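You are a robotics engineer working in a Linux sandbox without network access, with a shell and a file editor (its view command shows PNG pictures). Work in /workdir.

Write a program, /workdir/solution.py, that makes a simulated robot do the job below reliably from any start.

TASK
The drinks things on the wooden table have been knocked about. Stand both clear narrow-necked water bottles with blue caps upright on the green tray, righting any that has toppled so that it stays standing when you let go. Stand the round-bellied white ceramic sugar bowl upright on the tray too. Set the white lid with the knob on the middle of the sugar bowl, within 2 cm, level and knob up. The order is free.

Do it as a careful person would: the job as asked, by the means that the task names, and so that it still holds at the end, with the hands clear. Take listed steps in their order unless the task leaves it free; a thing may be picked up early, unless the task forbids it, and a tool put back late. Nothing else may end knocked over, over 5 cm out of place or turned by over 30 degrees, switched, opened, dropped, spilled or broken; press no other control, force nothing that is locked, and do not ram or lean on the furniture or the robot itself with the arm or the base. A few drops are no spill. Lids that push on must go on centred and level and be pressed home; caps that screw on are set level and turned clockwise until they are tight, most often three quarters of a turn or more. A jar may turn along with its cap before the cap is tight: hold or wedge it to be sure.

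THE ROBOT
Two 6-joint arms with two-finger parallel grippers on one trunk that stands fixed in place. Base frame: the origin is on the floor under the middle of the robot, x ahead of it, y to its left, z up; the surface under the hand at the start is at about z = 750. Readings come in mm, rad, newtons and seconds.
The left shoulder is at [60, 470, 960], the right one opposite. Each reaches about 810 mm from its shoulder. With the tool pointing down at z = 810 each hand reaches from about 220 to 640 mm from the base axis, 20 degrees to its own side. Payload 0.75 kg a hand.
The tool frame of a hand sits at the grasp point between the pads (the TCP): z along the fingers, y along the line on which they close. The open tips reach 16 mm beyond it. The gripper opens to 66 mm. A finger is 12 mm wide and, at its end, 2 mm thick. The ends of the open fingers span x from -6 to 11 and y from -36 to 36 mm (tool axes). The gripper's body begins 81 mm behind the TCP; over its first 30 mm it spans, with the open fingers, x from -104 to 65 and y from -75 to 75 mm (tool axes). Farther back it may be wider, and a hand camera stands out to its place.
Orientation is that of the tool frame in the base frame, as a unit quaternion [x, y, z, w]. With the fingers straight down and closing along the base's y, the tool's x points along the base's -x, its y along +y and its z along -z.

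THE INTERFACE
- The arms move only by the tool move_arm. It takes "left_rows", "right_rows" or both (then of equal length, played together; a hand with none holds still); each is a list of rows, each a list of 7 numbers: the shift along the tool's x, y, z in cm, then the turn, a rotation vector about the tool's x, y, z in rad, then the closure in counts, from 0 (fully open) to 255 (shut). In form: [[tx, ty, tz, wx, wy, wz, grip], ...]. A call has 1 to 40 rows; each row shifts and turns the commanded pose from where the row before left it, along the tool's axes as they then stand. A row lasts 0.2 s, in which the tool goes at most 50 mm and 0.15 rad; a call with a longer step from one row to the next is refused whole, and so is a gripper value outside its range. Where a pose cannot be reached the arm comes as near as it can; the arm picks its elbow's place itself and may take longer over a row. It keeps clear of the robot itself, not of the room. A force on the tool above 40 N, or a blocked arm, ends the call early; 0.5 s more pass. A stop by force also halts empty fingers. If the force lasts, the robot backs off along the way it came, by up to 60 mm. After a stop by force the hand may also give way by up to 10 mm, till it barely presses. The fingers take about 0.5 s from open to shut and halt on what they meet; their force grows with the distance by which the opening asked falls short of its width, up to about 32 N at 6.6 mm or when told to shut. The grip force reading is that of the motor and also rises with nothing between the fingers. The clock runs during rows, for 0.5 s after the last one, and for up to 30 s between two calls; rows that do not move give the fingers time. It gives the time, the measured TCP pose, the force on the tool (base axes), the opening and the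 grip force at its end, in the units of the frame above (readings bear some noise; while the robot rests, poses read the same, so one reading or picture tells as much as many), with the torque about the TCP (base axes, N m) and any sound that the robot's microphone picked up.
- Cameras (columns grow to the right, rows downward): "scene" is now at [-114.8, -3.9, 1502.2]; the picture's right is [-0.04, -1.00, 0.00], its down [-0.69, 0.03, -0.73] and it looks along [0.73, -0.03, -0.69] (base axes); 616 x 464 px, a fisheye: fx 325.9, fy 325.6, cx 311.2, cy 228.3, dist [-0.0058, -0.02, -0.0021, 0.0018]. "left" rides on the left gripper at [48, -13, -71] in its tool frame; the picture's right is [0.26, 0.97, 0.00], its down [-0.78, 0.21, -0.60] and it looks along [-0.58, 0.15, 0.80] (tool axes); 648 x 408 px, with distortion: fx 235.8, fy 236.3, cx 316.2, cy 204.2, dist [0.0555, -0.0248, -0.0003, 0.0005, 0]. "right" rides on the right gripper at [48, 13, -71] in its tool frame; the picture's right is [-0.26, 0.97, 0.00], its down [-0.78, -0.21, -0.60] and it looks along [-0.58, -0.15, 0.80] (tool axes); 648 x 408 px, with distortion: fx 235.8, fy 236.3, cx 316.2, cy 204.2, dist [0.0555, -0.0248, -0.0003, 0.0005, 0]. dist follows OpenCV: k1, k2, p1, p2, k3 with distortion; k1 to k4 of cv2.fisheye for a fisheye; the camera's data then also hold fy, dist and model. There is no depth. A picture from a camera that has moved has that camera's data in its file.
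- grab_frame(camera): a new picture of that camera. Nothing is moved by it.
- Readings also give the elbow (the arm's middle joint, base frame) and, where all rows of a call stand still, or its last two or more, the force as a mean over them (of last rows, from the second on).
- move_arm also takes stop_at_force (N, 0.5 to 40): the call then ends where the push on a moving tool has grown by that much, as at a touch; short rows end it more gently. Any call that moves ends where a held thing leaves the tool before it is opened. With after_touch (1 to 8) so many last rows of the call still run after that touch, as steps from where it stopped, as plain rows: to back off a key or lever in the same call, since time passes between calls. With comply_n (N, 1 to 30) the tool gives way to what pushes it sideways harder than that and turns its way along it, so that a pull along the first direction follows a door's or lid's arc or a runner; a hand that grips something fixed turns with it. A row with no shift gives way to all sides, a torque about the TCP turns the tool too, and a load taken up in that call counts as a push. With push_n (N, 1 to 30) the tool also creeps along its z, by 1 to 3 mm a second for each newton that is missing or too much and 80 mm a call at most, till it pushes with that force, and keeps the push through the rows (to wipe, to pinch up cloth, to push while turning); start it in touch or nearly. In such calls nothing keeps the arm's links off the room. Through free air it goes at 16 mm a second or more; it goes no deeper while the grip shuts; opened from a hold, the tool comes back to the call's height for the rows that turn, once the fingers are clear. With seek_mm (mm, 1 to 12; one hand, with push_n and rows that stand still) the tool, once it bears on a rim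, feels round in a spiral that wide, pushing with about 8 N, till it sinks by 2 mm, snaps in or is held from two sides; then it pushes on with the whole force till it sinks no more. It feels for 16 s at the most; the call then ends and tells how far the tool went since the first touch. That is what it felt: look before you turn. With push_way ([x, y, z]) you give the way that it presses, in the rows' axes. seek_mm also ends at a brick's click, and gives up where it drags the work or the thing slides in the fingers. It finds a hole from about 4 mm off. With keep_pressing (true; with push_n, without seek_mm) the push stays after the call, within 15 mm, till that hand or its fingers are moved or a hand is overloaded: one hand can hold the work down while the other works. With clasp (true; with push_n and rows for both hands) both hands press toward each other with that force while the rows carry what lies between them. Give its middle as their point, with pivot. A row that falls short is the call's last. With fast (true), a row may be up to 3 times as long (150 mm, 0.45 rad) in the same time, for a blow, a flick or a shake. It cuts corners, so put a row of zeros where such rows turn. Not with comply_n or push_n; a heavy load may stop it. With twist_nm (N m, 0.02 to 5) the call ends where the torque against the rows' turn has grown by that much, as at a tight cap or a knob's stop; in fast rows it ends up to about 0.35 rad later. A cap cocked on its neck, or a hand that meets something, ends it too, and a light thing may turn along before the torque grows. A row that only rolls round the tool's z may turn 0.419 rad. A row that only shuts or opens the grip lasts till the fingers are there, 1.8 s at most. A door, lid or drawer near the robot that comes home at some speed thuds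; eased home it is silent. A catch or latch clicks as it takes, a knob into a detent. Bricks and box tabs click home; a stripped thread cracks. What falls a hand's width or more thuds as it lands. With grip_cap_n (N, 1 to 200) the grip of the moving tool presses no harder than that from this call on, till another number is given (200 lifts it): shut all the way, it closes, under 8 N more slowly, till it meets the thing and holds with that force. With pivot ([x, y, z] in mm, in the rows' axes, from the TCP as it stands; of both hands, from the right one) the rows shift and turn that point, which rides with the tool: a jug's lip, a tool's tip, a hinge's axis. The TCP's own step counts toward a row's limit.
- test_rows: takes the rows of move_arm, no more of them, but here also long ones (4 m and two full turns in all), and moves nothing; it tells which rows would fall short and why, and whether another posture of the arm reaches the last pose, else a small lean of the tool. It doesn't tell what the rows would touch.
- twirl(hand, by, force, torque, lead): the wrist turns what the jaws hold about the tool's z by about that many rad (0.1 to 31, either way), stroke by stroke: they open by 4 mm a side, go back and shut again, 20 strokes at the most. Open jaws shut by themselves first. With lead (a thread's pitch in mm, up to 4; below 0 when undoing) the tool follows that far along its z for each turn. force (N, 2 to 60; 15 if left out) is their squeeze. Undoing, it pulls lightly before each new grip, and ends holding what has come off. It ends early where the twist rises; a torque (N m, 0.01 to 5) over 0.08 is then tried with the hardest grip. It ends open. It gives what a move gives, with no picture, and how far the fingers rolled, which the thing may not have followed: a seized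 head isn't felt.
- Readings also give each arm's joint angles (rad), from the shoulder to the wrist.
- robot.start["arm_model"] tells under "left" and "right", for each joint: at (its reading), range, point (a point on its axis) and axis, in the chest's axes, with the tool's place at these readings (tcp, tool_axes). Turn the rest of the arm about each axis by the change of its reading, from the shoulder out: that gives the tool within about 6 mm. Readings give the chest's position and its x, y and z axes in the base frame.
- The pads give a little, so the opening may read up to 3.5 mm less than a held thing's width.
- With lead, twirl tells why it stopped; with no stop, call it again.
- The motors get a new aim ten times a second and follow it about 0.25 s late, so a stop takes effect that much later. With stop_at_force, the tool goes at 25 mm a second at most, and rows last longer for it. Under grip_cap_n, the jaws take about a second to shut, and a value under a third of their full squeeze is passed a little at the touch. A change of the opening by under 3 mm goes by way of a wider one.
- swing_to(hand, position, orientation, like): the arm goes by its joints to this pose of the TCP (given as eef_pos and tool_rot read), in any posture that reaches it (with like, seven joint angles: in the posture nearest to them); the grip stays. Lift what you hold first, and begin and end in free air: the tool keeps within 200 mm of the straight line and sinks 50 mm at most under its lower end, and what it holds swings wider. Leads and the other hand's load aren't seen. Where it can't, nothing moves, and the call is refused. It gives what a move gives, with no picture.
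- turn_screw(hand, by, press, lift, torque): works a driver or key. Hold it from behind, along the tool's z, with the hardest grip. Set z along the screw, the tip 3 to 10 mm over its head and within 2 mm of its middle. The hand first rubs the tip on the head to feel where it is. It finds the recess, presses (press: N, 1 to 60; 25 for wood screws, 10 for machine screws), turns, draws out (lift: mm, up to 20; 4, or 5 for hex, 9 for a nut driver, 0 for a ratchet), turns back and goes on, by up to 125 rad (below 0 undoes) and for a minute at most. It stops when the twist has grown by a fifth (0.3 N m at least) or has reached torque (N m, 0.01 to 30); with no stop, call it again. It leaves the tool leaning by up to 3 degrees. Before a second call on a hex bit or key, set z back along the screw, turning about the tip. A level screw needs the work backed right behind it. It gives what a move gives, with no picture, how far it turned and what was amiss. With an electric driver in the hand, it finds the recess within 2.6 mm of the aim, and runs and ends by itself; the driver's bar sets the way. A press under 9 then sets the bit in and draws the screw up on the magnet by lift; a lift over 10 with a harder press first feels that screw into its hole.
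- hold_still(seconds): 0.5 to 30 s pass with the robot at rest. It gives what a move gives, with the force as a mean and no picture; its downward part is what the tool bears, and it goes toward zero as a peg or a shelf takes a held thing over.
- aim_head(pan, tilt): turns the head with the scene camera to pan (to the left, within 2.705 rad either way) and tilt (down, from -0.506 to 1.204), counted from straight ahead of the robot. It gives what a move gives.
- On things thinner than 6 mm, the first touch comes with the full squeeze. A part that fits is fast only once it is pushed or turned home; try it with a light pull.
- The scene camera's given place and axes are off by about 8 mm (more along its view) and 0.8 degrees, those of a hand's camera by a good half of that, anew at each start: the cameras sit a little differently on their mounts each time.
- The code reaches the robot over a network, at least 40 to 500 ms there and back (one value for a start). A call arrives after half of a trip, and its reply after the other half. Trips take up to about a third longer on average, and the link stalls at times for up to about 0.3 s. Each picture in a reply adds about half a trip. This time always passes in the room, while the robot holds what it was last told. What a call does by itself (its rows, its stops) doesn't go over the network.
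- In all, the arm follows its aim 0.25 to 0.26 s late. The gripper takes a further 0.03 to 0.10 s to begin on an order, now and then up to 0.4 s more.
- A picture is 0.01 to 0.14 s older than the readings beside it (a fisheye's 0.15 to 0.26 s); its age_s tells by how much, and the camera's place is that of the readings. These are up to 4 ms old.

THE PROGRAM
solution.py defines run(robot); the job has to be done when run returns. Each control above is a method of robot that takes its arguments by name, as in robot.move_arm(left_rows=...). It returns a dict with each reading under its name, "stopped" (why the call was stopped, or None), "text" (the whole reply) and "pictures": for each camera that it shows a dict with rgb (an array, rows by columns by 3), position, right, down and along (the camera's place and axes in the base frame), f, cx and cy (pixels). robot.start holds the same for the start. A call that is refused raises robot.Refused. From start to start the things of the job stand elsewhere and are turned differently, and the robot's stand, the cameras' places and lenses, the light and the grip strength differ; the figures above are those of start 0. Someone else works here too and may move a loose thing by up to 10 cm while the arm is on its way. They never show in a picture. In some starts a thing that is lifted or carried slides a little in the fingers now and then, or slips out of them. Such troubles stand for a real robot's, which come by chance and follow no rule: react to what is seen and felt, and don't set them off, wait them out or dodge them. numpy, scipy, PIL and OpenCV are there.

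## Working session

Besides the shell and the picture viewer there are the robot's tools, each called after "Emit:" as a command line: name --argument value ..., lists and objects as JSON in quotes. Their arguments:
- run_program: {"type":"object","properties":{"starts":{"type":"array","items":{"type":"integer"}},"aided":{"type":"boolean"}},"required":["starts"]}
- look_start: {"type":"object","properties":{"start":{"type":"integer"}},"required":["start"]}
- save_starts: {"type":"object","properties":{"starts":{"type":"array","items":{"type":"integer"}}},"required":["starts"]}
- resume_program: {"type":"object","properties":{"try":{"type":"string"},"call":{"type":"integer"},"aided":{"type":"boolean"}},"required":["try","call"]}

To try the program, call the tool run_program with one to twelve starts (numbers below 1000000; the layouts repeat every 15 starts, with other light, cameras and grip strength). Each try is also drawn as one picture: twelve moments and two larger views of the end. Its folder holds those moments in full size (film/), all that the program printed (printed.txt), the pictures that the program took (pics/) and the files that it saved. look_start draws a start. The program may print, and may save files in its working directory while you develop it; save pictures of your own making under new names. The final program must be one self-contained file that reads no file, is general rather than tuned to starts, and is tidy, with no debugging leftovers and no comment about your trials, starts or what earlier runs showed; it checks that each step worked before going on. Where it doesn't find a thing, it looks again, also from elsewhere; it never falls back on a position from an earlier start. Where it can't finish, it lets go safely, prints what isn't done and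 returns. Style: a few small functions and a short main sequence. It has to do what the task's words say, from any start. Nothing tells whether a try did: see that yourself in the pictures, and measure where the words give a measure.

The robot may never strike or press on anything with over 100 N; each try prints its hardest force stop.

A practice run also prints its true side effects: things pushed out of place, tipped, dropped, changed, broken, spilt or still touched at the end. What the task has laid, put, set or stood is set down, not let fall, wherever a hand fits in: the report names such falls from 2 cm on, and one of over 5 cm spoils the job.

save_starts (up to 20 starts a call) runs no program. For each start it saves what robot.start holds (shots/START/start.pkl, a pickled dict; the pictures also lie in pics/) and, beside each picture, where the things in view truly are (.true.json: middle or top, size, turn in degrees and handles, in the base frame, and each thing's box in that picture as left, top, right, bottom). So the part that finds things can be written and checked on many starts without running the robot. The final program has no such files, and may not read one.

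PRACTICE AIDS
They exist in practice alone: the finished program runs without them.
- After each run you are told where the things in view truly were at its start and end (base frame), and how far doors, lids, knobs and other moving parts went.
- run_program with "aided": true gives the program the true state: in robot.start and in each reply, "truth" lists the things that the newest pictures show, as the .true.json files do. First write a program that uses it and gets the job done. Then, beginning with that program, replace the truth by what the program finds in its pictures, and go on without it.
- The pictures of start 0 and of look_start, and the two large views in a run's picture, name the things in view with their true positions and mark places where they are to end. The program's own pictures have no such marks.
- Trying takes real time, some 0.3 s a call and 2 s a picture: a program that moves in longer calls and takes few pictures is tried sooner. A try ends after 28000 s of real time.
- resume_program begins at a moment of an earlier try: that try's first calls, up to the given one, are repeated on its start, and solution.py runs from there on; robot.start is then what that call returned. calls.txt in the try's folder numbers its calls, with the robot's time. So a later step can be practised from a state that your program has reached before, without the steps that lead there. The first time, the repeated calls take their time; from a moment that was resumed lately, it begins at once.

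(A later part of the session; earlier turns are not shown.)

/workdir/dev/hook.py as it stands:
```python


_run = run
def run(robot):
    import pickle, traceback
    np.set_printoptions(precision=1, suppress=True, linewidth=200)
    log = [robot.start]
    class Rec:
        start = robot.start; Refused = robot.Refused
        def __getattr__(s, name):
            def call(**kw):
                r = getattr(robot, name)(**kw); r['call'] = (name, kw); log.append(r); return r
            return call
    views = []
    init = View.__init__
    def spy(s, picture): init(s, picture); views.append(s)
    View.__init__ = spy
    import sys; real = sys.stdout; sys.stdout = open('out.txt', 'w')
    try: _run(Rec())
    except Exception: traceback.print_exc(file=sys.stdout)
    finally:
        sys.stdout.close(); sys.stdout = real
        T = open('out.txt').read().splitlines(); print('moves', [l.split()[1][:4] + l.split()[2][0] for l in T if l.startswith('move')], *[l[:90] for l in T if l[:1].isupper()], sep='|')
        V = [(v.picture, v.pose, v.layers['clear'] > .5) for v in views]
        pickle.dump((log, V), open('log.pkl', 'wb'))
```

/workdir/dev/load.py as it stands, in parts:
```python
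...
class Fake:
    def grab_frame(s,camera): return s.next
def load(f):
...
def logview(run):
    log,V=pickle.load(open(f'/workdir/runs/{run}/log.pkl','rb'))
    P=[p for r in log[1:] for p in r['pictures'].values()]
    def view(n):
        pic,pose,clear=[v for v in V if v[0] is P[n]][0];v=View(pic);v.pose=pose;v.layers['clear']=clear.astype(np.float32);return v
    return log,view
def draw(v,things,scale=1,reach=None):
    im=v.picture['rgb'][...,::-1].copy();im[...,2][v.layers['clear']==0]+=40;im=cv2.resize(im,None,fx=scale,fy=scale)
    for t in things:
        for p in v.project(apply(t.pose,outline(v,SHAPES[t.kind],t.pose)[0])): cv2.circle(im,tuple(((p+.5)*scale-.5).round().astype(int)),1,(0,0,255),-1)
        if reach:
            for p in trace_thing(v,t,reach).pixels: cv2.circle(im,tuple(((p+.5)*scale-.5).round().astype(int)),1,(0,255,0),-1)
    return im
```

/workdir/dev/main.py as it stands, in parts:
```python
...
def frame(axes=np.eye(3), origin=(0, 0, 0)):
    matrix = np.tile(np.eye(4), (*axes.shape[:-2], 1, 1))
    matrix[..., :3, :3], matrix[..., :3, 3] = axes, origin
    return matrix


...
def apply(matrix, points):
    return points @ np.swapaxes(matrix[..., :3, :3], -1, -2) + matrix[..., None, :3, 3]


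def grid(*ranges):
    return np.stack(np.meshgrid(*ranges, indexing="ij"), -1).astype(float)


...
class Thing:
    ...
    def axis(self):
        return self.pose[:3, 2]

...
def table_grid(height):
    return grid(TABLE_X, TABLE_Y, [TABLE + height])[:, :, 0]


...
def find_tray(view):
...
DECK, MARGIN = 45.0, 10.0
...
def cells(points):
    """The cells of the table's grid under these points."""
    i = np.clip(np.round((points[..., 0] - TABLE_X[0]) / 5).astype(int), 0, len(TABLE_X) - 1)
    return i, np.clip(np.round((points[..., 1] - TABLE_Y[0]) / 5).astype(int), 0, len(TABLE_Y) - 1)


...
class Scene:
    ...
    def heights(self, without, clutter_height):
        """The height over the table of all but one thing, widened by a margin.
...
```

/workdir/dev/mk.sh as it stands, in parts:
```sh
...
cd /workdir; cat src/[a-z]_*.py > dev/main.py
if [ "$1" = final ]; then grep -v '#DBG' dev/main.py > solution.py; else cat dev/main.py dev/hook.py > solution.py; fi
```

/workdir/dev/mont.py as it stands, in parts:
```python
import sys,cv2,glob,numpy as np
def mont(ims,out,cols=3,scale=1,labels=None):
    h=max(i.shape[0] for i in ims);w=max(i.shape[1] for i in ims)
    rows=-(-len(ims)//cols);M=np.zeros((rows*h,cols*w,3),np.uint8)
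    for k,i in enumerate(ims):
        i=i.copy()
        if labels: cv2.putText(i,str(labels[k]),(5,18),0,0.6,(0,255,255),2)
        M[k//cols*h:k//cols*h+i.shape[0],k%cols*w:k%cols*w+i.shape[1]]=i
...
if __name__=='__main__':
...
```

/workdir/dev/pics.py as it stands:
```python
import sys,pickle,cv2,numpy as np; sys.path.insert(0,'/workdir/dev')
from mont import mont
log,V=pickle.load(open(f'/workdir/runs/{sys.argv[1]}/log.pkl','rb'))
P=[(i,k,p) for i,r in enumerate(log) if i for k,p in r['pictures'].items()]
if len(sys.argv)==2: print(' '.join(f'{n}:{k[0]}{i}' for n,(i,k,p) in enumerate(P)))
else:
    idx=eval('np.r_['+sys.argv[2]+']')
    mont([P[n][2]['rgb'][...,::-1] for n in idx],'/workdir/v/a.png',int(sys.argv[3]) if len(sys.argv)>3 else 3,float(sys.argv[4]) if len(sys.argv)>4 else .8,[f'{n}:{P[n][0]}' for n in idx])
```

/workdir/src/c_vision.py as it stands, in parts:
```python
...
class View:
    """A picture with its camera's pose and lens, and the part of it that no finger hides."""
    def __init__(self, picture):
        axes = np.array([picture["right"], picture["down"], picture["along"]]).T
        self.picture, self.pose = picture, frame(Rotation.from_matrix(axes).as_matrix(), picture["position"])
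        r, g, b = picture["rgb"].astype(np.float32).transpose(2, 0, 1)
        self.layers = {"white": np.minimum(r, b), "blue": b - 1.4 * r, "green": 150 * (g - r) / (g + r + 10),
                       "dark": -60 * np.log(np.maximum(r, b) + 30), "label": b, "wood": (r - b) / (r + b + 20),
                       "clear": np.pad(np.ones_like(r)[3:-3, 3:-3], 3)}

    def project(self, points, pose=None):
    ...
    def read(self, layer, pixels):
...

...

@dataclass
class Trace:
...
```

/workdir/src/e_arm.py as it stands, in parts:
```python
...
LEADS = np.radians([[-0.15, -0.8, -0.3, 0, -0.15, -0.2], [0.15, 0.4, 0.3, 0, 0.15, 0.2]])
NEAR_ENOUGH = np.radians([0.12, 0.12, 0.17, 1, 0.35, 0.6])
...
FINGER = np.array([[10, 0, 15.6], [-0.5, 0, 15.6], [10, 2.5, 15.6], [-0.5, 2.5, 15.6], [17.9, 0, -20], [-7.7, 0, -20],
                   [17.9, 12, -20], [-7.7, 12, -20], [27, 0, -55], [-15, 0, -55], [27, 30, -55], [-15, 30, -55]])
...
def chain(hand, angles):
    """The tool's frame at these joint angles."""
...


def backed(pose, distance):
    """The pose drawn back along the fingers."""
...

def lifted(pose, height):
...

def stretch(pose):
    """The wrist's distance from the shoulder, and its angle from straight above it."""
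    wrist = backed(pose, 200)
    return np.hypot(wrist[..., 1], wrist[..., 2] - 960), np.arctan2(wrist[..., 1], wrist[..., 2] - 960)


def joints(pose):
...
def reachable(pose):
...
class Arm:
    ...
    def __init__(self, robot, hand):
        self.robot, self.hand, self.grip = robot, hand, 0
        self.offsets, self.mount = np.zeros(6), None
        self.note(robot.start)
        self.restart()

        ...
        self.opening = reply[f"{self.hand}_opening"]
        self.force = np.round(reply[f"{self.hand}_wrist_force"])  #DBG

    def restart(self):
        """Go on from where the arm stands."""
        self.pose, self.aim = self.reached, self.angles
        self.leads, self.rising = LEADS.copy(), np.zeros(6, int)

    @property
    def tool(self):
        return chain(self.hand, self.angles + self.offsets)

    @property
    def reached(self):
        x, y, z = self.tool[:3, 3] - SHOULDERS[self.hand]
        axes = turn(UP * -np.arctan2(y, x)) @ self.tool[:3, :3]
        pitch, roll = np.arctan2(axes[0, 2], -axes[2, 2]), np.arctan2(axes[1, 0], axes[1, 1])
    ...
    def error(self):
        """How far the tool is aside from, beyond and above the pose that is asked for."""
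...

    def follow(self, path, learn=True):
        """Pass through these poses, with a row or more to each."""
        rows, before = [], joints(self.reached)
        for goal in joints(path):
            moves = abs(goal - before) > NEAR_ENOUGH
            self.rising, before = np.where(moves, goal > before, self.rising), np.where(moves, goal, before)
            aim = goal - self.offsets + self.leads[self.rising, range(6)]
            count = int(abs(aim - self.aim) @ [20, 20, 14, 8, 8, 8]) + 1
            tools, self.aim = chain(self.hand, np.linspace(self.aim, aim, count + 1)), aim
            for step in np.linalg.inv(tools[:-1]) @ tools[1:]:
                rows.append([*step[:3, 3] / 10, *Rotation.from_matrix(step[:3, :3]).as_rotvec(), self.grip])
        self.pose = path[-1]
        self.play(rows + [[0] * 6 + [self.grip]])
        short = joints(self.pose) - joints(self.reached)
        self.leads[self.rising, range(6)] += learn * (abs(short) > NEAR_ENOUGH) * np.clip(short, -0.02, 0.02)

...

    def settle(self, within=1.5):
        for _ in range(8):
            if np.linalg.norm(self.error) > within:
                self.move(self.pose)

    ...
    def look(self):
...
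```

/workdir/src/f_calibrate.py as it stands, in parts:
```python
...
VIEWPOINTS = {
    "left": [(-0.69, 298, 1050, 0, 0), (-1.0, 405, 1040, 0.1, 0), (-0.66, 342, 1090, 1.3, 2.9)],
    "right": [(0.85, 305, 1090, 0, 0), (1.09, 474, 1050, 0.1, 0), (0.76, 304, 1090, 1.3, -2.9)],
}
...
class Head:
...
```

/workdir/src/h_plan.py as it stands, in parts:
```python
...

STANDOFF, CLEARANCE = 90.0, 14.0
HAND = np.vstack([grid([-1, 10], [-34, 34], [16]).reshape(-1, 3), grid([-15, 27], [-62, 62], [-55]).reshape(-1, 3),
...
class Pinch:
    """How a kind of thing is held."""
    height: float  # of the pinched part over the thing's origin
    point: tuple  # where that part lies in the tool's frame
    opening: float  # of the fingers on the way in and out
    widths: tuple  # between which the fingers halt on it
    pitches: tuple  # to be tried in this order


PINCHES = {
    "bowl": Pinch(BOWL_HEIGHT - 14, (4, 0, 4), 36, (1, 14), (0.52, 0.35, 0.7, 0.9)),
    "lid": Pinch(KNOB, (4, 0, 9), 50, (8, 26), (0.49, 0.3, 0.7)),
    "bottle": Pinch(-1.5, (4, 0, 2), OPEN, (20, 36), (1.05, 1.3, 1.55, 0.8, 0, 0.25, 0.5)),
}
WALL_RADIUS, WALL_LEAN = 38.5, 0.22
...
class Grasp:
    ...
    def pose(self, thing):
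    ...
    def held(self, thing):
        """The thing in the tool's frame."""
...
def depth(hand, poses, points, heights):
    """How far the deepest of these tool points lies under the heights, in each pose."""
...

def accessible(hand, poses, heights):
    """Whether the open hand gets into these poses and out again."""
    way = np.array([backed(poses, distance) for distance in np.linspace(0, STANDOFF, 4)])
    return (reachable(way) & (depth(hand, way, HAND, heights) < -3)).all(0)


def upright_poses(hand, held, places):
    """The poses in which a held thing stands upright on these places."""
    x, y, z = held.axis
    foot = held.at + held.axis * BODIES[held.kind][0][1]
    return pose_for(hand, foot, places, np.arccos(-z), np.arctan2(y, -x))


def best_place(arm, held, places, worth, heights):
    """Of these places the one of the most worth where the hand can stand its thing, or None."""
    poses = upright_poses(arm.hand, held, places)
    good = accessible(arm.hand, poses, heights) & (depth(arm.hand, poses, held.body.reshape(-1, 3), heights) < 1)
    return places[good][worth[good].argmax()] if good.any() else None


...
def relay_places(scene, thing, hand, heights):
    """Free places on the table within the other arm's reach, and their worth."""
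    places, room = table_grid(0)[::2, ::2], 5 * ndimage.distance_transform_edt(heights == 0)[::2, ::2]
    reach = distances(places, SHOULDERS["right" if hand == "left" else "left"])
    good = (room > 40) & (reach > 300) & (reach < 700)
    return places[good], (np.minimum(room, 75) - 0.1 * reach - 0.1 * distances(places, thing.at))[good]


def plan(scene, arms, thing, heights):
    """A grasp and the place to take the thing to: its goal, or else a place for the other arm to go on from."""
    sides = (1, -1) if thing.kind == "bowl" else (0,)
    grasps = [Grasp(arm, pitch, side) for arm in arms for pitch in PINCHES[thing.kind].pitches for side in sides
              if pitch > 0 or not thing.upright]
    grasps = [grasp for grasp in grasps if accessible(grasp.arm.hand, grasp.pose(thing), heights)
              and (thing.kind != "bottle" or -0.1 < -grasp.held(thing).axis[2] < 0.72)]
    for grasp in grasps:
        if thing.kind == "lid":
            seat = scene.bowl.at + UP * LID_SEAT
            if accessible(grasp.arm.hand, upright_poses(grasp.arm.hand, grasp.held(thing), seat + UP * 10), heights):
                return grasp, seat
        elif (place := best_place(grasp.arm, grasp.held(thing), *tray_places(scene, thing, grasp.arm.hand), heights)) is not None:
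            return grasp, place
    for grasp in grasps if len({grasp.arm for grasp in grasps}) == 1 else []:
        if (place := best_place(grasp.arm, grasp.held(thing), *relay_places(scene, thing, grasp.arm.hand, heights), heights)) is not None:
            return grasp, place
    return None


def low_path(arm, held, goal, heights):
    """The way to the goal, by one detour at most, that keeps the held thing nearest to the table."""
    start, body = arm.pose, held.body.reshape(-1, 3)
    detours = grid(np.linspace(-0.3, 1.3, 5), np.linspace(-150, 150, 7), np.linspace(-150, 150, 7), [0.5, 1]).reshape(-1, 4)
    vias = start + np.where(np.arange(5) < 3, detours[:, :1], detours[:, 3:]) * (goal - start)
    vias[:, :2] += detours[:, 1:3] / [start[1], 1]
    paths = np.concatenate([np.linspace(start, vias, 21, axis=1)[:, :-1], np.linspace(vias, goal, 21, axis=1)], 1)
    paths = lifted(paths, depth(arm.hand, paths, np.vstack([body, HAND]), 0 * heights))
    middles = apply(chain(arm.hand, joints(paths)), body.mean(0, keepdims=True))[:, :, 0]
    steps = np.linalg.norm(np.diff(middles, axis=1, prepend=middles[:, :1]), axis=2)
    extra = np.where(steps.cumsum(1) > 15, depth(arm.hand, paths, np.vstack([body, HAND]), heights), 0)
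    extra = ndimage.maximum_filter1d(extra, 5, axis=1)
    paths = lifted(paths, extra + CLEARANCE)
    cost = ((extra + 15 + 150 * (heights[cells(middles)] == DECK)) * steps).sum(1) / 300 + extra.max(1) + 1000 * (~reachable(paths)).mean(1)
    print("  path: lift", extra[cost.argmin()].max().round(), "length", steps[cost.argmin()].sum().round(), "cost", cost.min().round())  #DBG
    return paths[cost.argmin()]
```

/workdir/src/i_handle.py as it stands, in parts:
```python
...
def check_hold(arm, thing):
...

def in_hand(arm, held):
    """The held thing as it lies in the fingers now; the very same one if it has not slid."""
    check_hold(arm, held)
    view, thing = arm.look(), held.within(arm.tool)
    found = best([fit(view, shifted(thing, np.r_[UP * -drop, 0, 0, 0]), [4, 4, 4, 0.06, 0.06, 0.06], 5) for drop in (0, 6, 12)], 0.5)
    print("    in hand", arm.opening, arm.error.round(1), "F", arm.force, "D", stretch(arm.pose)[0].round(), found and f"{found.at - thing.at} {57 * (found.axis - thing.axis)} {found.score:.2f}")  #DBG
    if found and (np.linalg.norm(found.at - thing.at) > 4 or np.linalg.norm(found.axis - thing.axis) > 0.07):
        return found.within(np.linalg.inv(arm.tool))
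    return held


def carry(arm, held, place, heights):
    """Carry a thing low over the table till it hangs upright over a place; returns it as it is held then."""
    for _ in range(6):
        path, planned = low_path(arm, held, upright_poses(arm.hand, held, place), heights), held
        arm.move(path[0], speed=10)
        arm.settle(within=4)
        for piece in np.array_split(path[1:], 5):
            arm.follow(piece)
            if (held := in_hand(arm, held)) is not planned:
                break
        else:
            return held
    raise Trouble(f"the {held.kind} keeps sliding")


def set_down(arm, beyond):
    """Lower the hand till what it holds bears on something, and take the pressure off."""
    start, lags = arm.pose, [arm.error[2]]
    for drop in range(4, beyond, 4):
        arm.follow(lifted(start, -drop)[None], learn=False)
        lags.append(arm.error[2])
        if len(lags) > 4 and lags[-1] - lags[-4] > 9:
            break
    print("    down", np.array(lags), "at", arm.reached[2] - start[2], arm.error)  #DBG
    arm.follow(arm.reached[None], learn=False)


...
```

View /workdir/v/a.png

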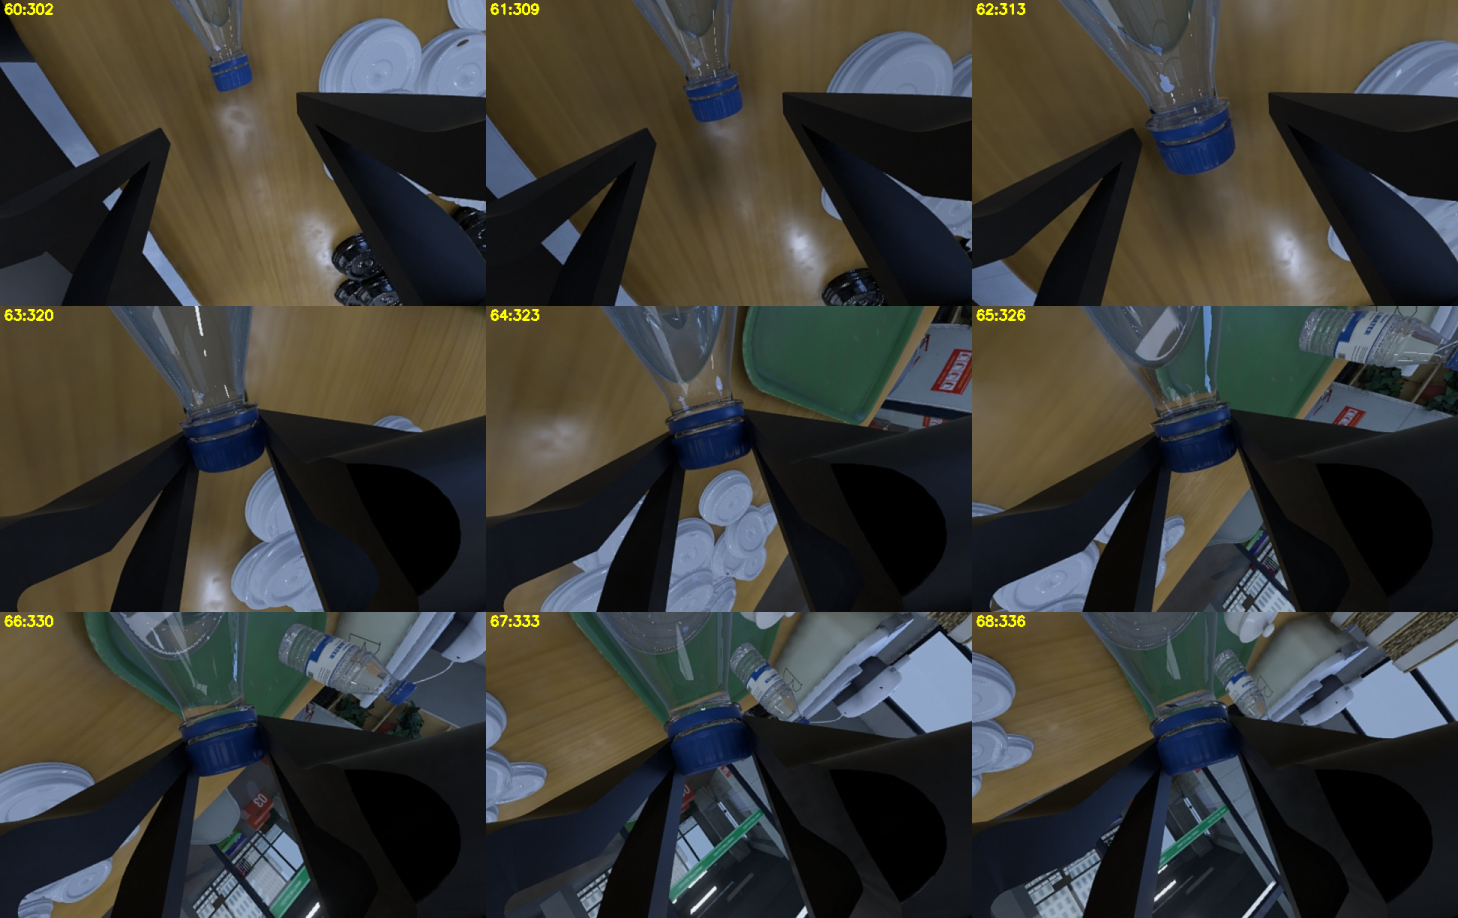

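```bash
cd /workdir; python dev/pics.py 008_start1 | tr ' ' '\n' | grep s | tr '\n' ' '; cat > dev/t_dbg.py <<'E'
from load import *
log,view=logview('008_start1')
P=[k for r in log[1:] for k in r['pictures']];S=[n for n,k in enumerate(P) if k=='scene']
ims=[]
for n in S[-3:]:
    v=view(n);g=v.read('green',v.project(table_grid(11)))
    t=find_tray(v);print(t and (t.at,t.score))
    ims+=[draw(v,[t] if t else []),cv2.resize(np.dstack([np.clip(g*5,0,255),(g>15)*255,g*0]).astype(np.uint8)[::-1,::-1],(616,464),interpolation=0)]
mont(ims,'v/a.png',2,.8)
E
python dev/t_dbg.py
```

```text
0:s7 7:s41 19:s94 23:s111 35:s168 39:s209 43:s264 49:s317 56:s365 69:s425 90:s505 (array([577.4, 228.1, 750. ]), np.float64(0.762111684273187))
None
None
```

View /workdir/v/a.png

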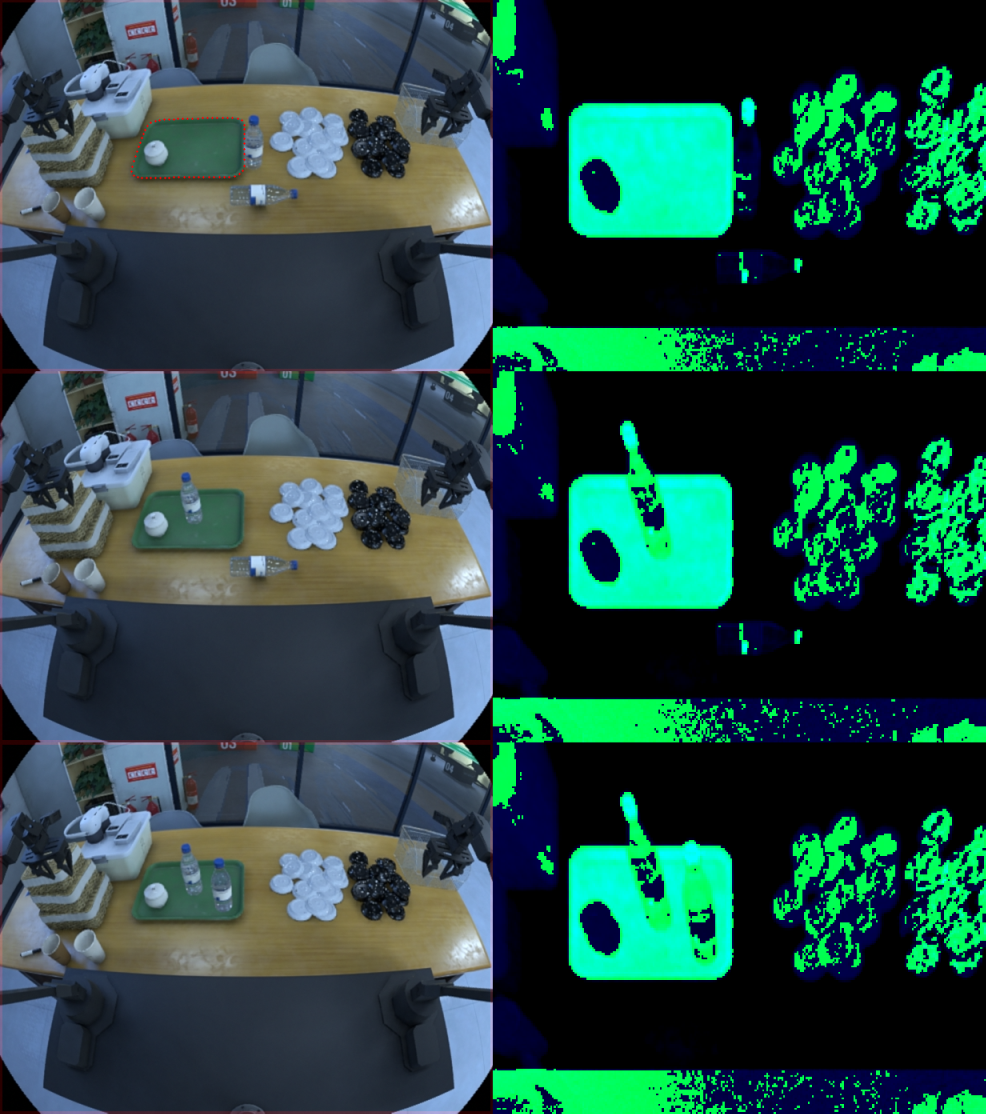

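```bash
cd /workdir; cat > dev/t_dbg.py <<'E'
from load import *
import json
for s in range(20):
    st=pickle.load(open(f'shots/{s}/start.pkl','rb'));v=View(st['pictures']['scene'])
    T=json.load(open(sorted(glob.glob(f'shots/{s}/pics/*scene*.true.json'))[0]))['things']
    t=[t for t in T if t['name']=='canteen tray'][0];c=np.array(t.get('top',t.get('centre')))
    r,g,b=v.picture['rgb'].astype(float).transpose(2,0,1);v.layers['gb']=150*(g-b)/(g+b+10)
    P=c+grid(np.arange(-100,101,5),np.arange(-100,101,5),[0]).reshape(-1,3);px=v.project(P)
    G,B=v.read('green',px),v.read('gb',px);m=G>25
    Q=v.project(grid(np.arange(0,150,5),np.arange(-300,300,5),[790]).reshape(-1,3))
    print(s,m.mean().round(2),np.percentile(G[m],[10,50]),np.percentile(B[m],[10,50,90]),'deck',np.percentile(v.read('green',Q),[50,95]),np.percentile(v.read('gb',Q),[50,95]))
E
python dev/t_dbg.py
```

```text
0 0.99 [29.7 33. ] [19.2 22.2 25.3] deck [6.6 9.1] [-9.4 -7.1]
1 0.94 [37.2 40.4] [11.  14.2 17. ] deck [15.2 18.3] [-16.4 -14.1]
2 0.99 [28.5 31.5] [17.  19.6 22.6] deck [4.4 6.8] [-12.5 -10.2]
3 0.98 [29.6 33.1] [14.9 18.3 21.3] deck [5.8 9.4] [-14.3 -11.8]
4 0.81 [30.2 33.3] [12.5 14.7 16.9] deck [ 7.9 10.2] [-15.1 -13.1]
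5 1.0 [32.  34.8] [13.8 16.2 18.5] deck [ 9.9 12.9] [-14.8 -12.5]
6 0.72 [28.  31.2] [16.  18.8 21.4] deck [4.4 7. ] [-12.9 -10.6]
7 0.97 [31.9 34.8] [13.9 16.6 19.5] deck [ 8.5 11.7] [-14.4 -12.1]
8 0.78 [30.3 33.5] [14.3 17.1 19.8] deck [6.9 9.7] [-14.2 -11.8]
9 0.98 [32.2 35.4] [15.6 18.2 20.4] deck [ 8.8 12. ] [-13.9  29.8]
10 0.93 [31.6 34.8] [14.  16.7 19.5] deck [ 7.9 11.5] [-15.5 -12.8]
11 0.85 [30.4 33.5] [14.5 16.6 18.6] deck [6.  8.8] [-14.9 -12.6]
12 0.99 [30.7 33.9] [14.4 16.8 19. ] deck [6.6 9.8] [-14.5 -12.3]
13 1.0 [31.7 34.4] [13.4 15.4 17.7] deck [ 7.5 10.4] [-16.1 -13.8]
14 1.0 [31.7 34.3] [13.2 15.6 18.3] deck [ 8.  11.4] [-15.3 -13. ]
15 1.0 [30.4 33.4] [15.4 17.8 20.7] deck [5.4 8.4] [-14.  -11.7]
16 1.0 [31.2 34.3] [13.9 16.9 19.8] deck [ 8.5 11.9] [-13.  -10.7]
17 1.0 [31.1 34.1] [12.4 15.4 18.5] deck [ 7.9 11.2] [-16.2 -14. ]
18 1.0 [31.3 34.3] [14.5 17.3 19.9] deck [ 7.5 10.5] [-15.3 -12.9]
19 0.96 [29.2 32.2] [16.4 18.5 20.7] deck [6. 9.] [-12.8 -10.5]
```

```bash
cd /workdir; python dev/pics.py 008_start1 10:14,17,20:23,25 3 .75
```

```text
(no output)
```

View /workdir/v/a.png

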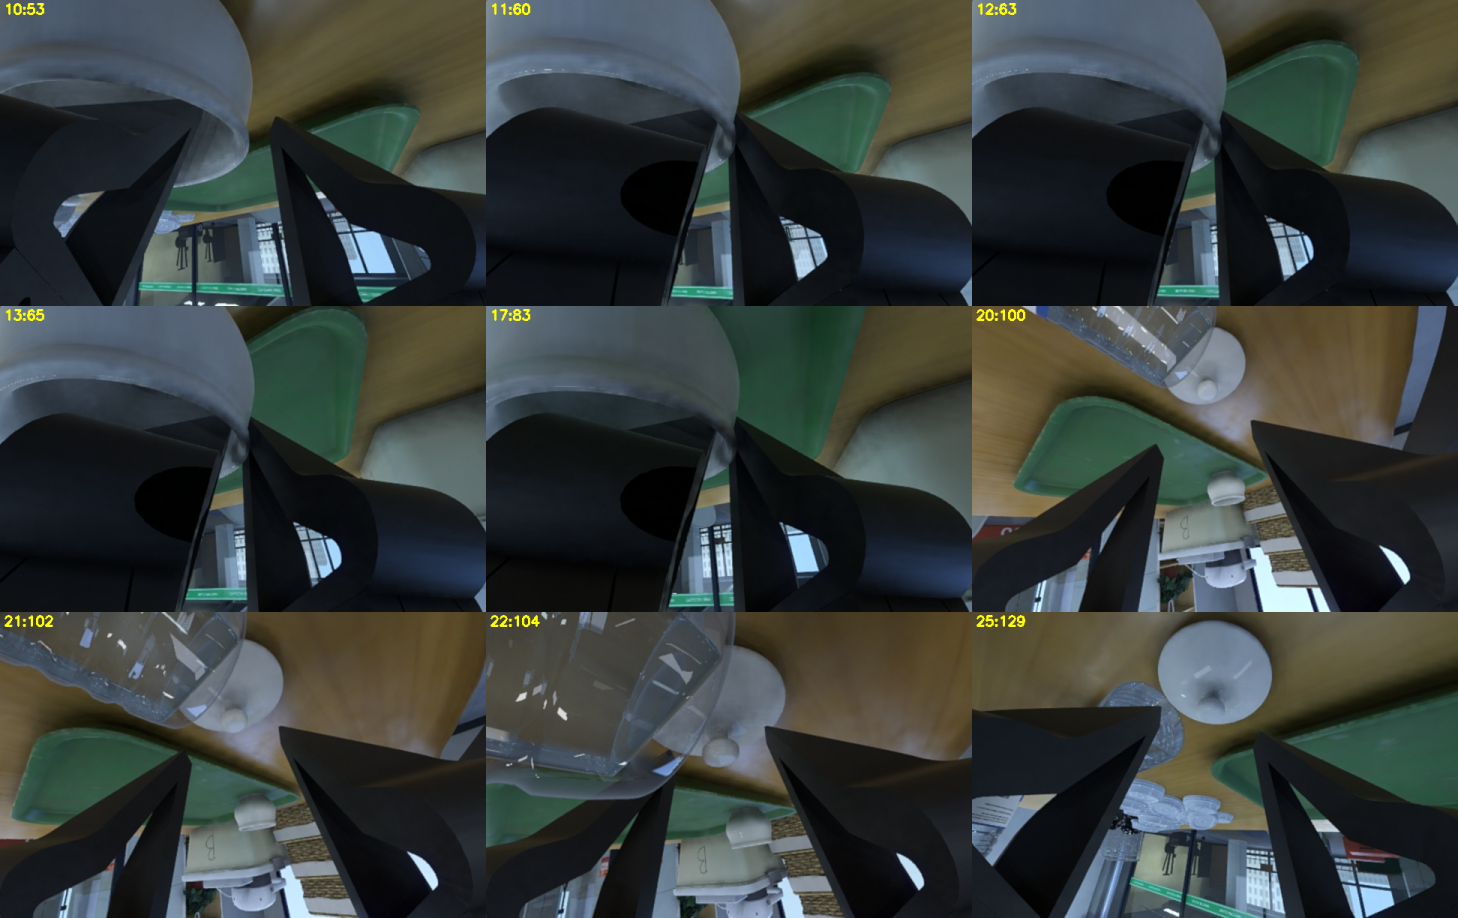

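```bash
cd /workdir; cat > dev/sub.py <<'E'
def sub(f,a,b):
    f='/workdir/src/'+f;s=open(f).read(); assert s.count(a)==1,(f,a,s.count(a)); open(f,'w').write(s.replace(a,b))
def cut(f,a,b,new):
    f='/workdir/src/'+f;s=open(f).read(); i=s.index(a);j=s.index(b,i) if b else len(s); open(f,'w').write(s[:i]+new+s[j:])
E
python - <<'E'
import sys; sys.path.insert(0,'dev')
from sub import *
sub('c_vision.py','''"green": 150 * (g - r) / (g + r + 10),''','''"green": 150 * (g - np.maximum(r, 0.8 * b)) / (g + r + 10),''')
cut('e_arm.py','    def restart','    @property','''    def restart(self):
        """Go on from where the arm stands."""
        self.pose, self.aim = self.reached, self.angles

''')
sub('e_arm.py','''        self.offsets, self.mount = np.zeros(6), None
''','''        self.offsets, self.mount = np.zeros(6), None
        self.leads, self.rising = LEADS.copy(), np.zeros(6, int)
''')
sub('e_arm.py','''    def follow(self, path, learn=True):
        """Pass through these poses, with a row or more to each."""
''','''    def steer(self, path):
        """Pass through these poses, with a row or more to each."""
''')
cut('e_arm.py','        short = joints(self.pose)','    def settle','''
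    def follow(self, path, retries=2):
        """Steer through free air, where a stop comes from the joints' friction, and learn the leads."""
        try:
            self.steer(path)
        except Trouble as trouble:
            print("STOP", self.hand, self.pose, stretch(self.pose)[0].round(), str(trouble)[25:70])  #DBG
            if not retries:
                raise
            return self.follow(path[apart(path, self.pose).argmin():], retries - 1)
        short = joints(self.pose) - joints(self.reached)
        self.leads[self.rising, range(6)] += (abs(short) > NEAR_ENOUGH) * np.clip(short, -0.02, 0.02)

    def move(self, pose, speed=40.0):
        """Go to a pose at about this many mm a row."""
        self.follow(np.linspace(self.pose, pose, int(apart(pose, self.pose) / speed) + 2)[1:])

''')
sub('e_arm.py','''def stretch(pose):''','''def apart(poses, pose):
    """About how far the hand goes from one pose to the others."""
    return np.linalg.norm((poses - pose) * [pose[1], 1, 1, 300, 300], axis=-1)


def stretch(pose):''')
sub('f_calibrate.py','(-0.66, 342, 1090, 1.3, 2.9)','(-0.66, 342, 1090, 1.15, 2.9)')
sub('f_calibrate.py','(0.76, 304, 1090, 1.3, -2.9)','(0.76, 304, 1090, 1.15, -2.9)')

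cut('h_plan.py','STANDOFF, CLEARANCE','@dataclass','''STANDOFF, CLEARANCE = 90.0, 17.0
LIFTING_REACH = 630.0  # from farther off the shoulder hardly lifts a full bottle
WRIST = np.vstack([grid([30, 68], [-30, 30], [-64]).reshape(-1, 3),
                   grid(np.linspace(-104, 65, 5), np.linspace(-75, 75, 5), [-81, -120]).reshape(-1, 3),
                   grid([-50, 0, 50], [-50, 0, 50], [-165, -210, -250]).reshape(-1, 3)])


''')
sub('h_plan.py','''    pitches: tuple  # to be tried in this order
''','''    pitches: tuple  # to be tried in this order

    @property
    def hand(self):
        """Points on the open hand, in the tool's frame."""
        finger = FINGER + [0, self.opening / 2, 0]
        return np.vstack([finger, finger * [1, -1, 1], WRIST])
''')
sub('h_plan.py','OPEN, (20, 36), (1.05, 1.3, 1.55, 0.8, 0, 0.25, 0.5))','58, (20, 36), (1.05, 0.8, 1.3, 1.55, 0.6, 0.25, 0, 0.5))')
cut('h_plan.py','def accessible','def upright_poses','''def accessible(hand, kind, poses, heights):
    """Whether the open hand gets into these poses and out again; a straight wrist can't be steered there."""
    way = np.array([backed(poses, distance) for distance in np.linspace(0, STANDOFF, 4)])
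    bent = abs(joints(way)[..., 4]) > 0.08
    return (reachable(way) & bent & (depth(hand, way, PINCHES[kind].hand, heights) < -3)).all(0)


''')
sub('h_plan.py','good = accessible(arm.hand, poses, heights) &','good = accessible(arm.hand, held.kind, poses, heights) &')
sub('h_plan.py','(reach < 700)','(reach < LIFTING_REACH - 25)')
sub('h_plan.py','''if accessible(grasp.arm.hand, grasp.pose(thing), heights)
              and (thing.kind != "bottle" or -0.1 < -grasp.held(thing).axis[2] < 0.72)]''','''if accessible(grasp.arm.hand, thing.kind, grasp.pose(thing), heights)
              and (thing.kind != "bottle" or -0.1 < -grasp.held(thing).axis[2] < 0.85 and grasp.pose(thing)[1] < LIFTING_REACH)]''')
sub('h_plan.py','accessible(grasp.arm.hand, upright_poses','accessible(grasp.arm.hand, "lid", upright_poses')
cut('h_plan.py','def low_path',None,'''def path_costs(hand, held, paths, heights):
    """These paths lifted till the hand and its load clear everything, and how risky each is then."""
    body = held.body[:, ::2].reshape(-1, 3)
    points = np.vstack([body, PINCHES[held.kind].hand])
    paths = lifted(paths, depth(hand, paths, points, 0 * heights))
    middles = apply(chain(hand, joints(paths)), body.mean(0, keepdims=True))[:, :, 0]
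    steps = np.linalg.norm(np.diff(middles, axis=1, prepend=middles[:, :1]), axis=2)
    needed = np.where(steps.cumsum(1) > 15, depth(hand, paths, points, heights), 0)
    extra = ndimage.grey_dilation(needed, structure=[-6.0 * np.maximum(abs(np.arange(-9, 10)) - 1, 0)])
    paths = lifted(paths, extra + CLEARANCE)
    risks = extra + 15 + 150 * (heights[cells(middles)] == DECK) + 1000 * ~reachable(paths)
    return paths, (risks * steps).sum(1) / 300 + extra.max(1)


def low_path(arm, held, goal, heights):
    """The way to the goal that keeps the held thing nearest to the table: the straight one, bent by trial."""
    straight, waves = np.linspace(arm.pose, goal, 41), np.sin(np.outer(np.linspace(0, np.pi, 41), [1, 2, 3]))
    chance, turns = np.random.default_rng(0), abs(goal - arm.pose)[3:]
    kept, spread = np.zeros((1, 3, 5)), np.outer([1, 0.5, 0.3], [0.2, 80, 0, *0.2 * turns])
    for _ in range(6):
        bends = np.vstack([kept, kept[chance.integers(len(kept), size=150)] + spread * chance.normal(size=(150, 3, 5))])
        paths, costs = path_costs(arm.hand, held, straight + waves @ bends, heights)
        kept, spread = bends[costs.argsort()[:8]], 0.6 * spread
    print("  path: cost", costs.min().round(), "lift", np.max(-depth(arm.hand, paths[costs.argmin()], held.body.reshape(-1, 3), 0 * heights)).round())  #DBG
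    return paths[costs.argmin()]


''')
cut('i_handle.py','def in_hand','def set_down','''def carry(arm, held, place, heights):
    """Carry a thing low over the table till it hangs upright over a place; returns it as it is held then."""
    path = low_path(arm, held, upright_poses(arm.hand, held, place), heights)
    arm.move(path[0], speed=10)
    arm.settle(within=4)
    for piece in np.array_split(path[1:], 8):
        check_hold(arm, held)
        arm.follow(piece)
        print("    carry", arm.opening, arm.error.round(1), "F", arm.force, "D", stretch(arm.pose)[0].round())  #DBG
        if held.kind == "bottle": arm.robot.probe(arm, held)  #DBG
    return held


''')
sub('i_handle.py','arm.follow(lifted(start, -drop)[None], learn=False)','arm.steer(lifted(start, -drop)[None])')
sub('i_handle.py','arm.follow(arm.reached[None], learn=False)','arm.steer(arm.reached[None])')
s=open('dev/hook.py').read()
s=s.replace('''        def __getattr__''','''        def probe(s, arm, held):
            if 'truth' not in robot.start: return
            r = s.grab_frame(camera='scene'); r['probe'] = (arm.hand, arm.tool, held.pose, HEAD[0].error); arm.look()
        def __getattr__''').replace("    views = []\n","    views, HEAD = [], []\n    hinit = Head.__init__\n    def hspy(s, r): hinit(s, r); HEAD.append(s)\n    Head.__init__ = hspy\n")
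open('dev/hook.py','w').write(s)
s=open('dev/t_plan.py').read()
s=s.replace("    A=list","    HH=sc.heights;orig=[replace(t) for t in sc.things];m=sc.heights(None,0)>0\n    sc.wood=sc.wood|ndimage.binary_dilation(sc.heights(None,55)!=55,iterations=3)\n    A=list").replace('range(6)','range(8)')
open('dev/t_plan.py','w').write(s)
E
dev/mk.sh; python dev/t_plan.py | grep -v calib
```

```text
runs/005_start1/log.pkl [] [array([ 277.3, -172.9,  959.5]), array([ 339.6, -149.5,  782. ])]
   bowl 120.0 left 0.35 1 [510. 350. 754.]  path: cost 41.0 lift 39.0
   lid 120.0 left 0.49 0 [510. 350. 812.]  path: cost 115.0 lift 86.0
   bottle 120.0 right 0.8 0 [300. 150. 750.]  path: cost 17.0 lift 17.0
   bottle 120.0 left 0.8 0 [580. 210. 754.]  path: cost 47.0 lift 39.0
   bottle 120.0 right 0.25 0 [490.  90. 754.]  path: cost 39.0 lift 39.0
4.399444818496704
runs/005_start10/log.pkl [] [array([ 317.4, -191.3,  959.5]), array([ 347.8, -155.8,  782. ])]
   bowl 120.0 left 0.35 1 [550. 220. 754.]  path: cost 43.0 lift 39.0
   lid 120.0 left 0.49 0 [550. 220. 812.]  path: cost 110.0 lift 86.0
   bottle 120.0 right 0.8 0 [300. 140. 750.]  path: cost 19.0 lift 17.0
   bottle 120.0 left 0.8 0 [680. 200. 754.]  path: cost 71.0 lift 39.0
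   bottle 120.0 right 0.25 0 [520.  80. 754.]  path: cost 39.0 lift 39.0
4.204007148742676
runs/005_start11/log.pkl [] [array([ 363.5, -136.6,  959.5]), array([ 432.8, -148. ,  782. ])]
   bowl 120.0 left 0.35 1 [580. 270. 754.]  path: cost 47.0 lift 39.0
   lid 120.0 left 0.49 0 [580. 270. 812.]  path: cost 111.0 lift 86.0
   bottle 120.0 right 0.8 0 [300. -80. 750.]  path: cost 4.0 lift 17.0
   bottle 120.0 left 0.8 0 [710. 280. 754.]  path: cost 172.0 lift 81.0
   bottle 55.0 right 0.25 0 [350. -10. 750.]  path: cost 7.0 lift 17.0
   bottle 120.0 left 0.8 0 [580. 120. 754.]  path: cost 45.0 lift 39.0
7.123440980911255
runs/005_start3/log.pkl [] [array([ 238.1, -332.8,  959.5]), array([ 340.5, -202.8,  782. ])]
   bowl 120.0 left 0.35 1 [540. 200. 754.]  path: cost 45.0 lift 39.0
   lid 120.0 left 0.49 0 [540. 200. 812.]  path: cost 110.0 lift 86.0
   bottle 120.0 right 0.8 0 [300.  90. 750.]  path: cost 22.0 lift 17.0
   bottle 120.0 left 0.8 0 [690. 240. 754.]  path: cost 60.0 lift 39.0
   bottle 120.0 right 0.25 0 [560.  50. 754.]  path: cost 42.0 lift 39.0
4.171523571014404
runs/005_start6/log.pkl [] [array([ 226.7, -195.7,  959.5]), array([ 340. , -150.1,  782. ])]
   bowl 120.0 left 0.35 1 [520. 200. 754.]  path: cost 45.0 lift 39.0
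   lid 120.0 left 0.49 0 [520. 200. 812.]  path: cost 108.0 lift 86.0
   bottle 120.0 right 0.8 0 [290. 150. 750.]  path: cost 69.0 lift 62.0
   bottle 120.0 left 0.8 0 [670. 200. 754.]  path: cost 57.0 lift 39.0
   bottle 120.0 right 0.25 0 [500.  50. 754.]  path: cost 37.0 lift 39.0
4.544125318527222
runs/005_start9/log.pkl [] [array([273.6, -38.8, 959.5]), array([345.1, -98.9, 782. ])]
   bowl 120.0 left 0.35 1 [540. 280. 754.]  path: cost 46.0 lift 39.0
   lid 120.0 left 0.49 0 [540. 280. 812.]  path: cost 108.0 lift 86.0
   bottle 120.0 left 0.8 0 [690. 290. 754.]  path: cost 141.0 lift 81.0
   bottle 120.0 right 0.25 0 [300. -10. 750.]  path: cost 7.0 lift 17.0
   bottle 120.0 left 0.8 0 [570. 140. 754.]  path: cost 47.0 lift 39.0
4.7229163646698
```

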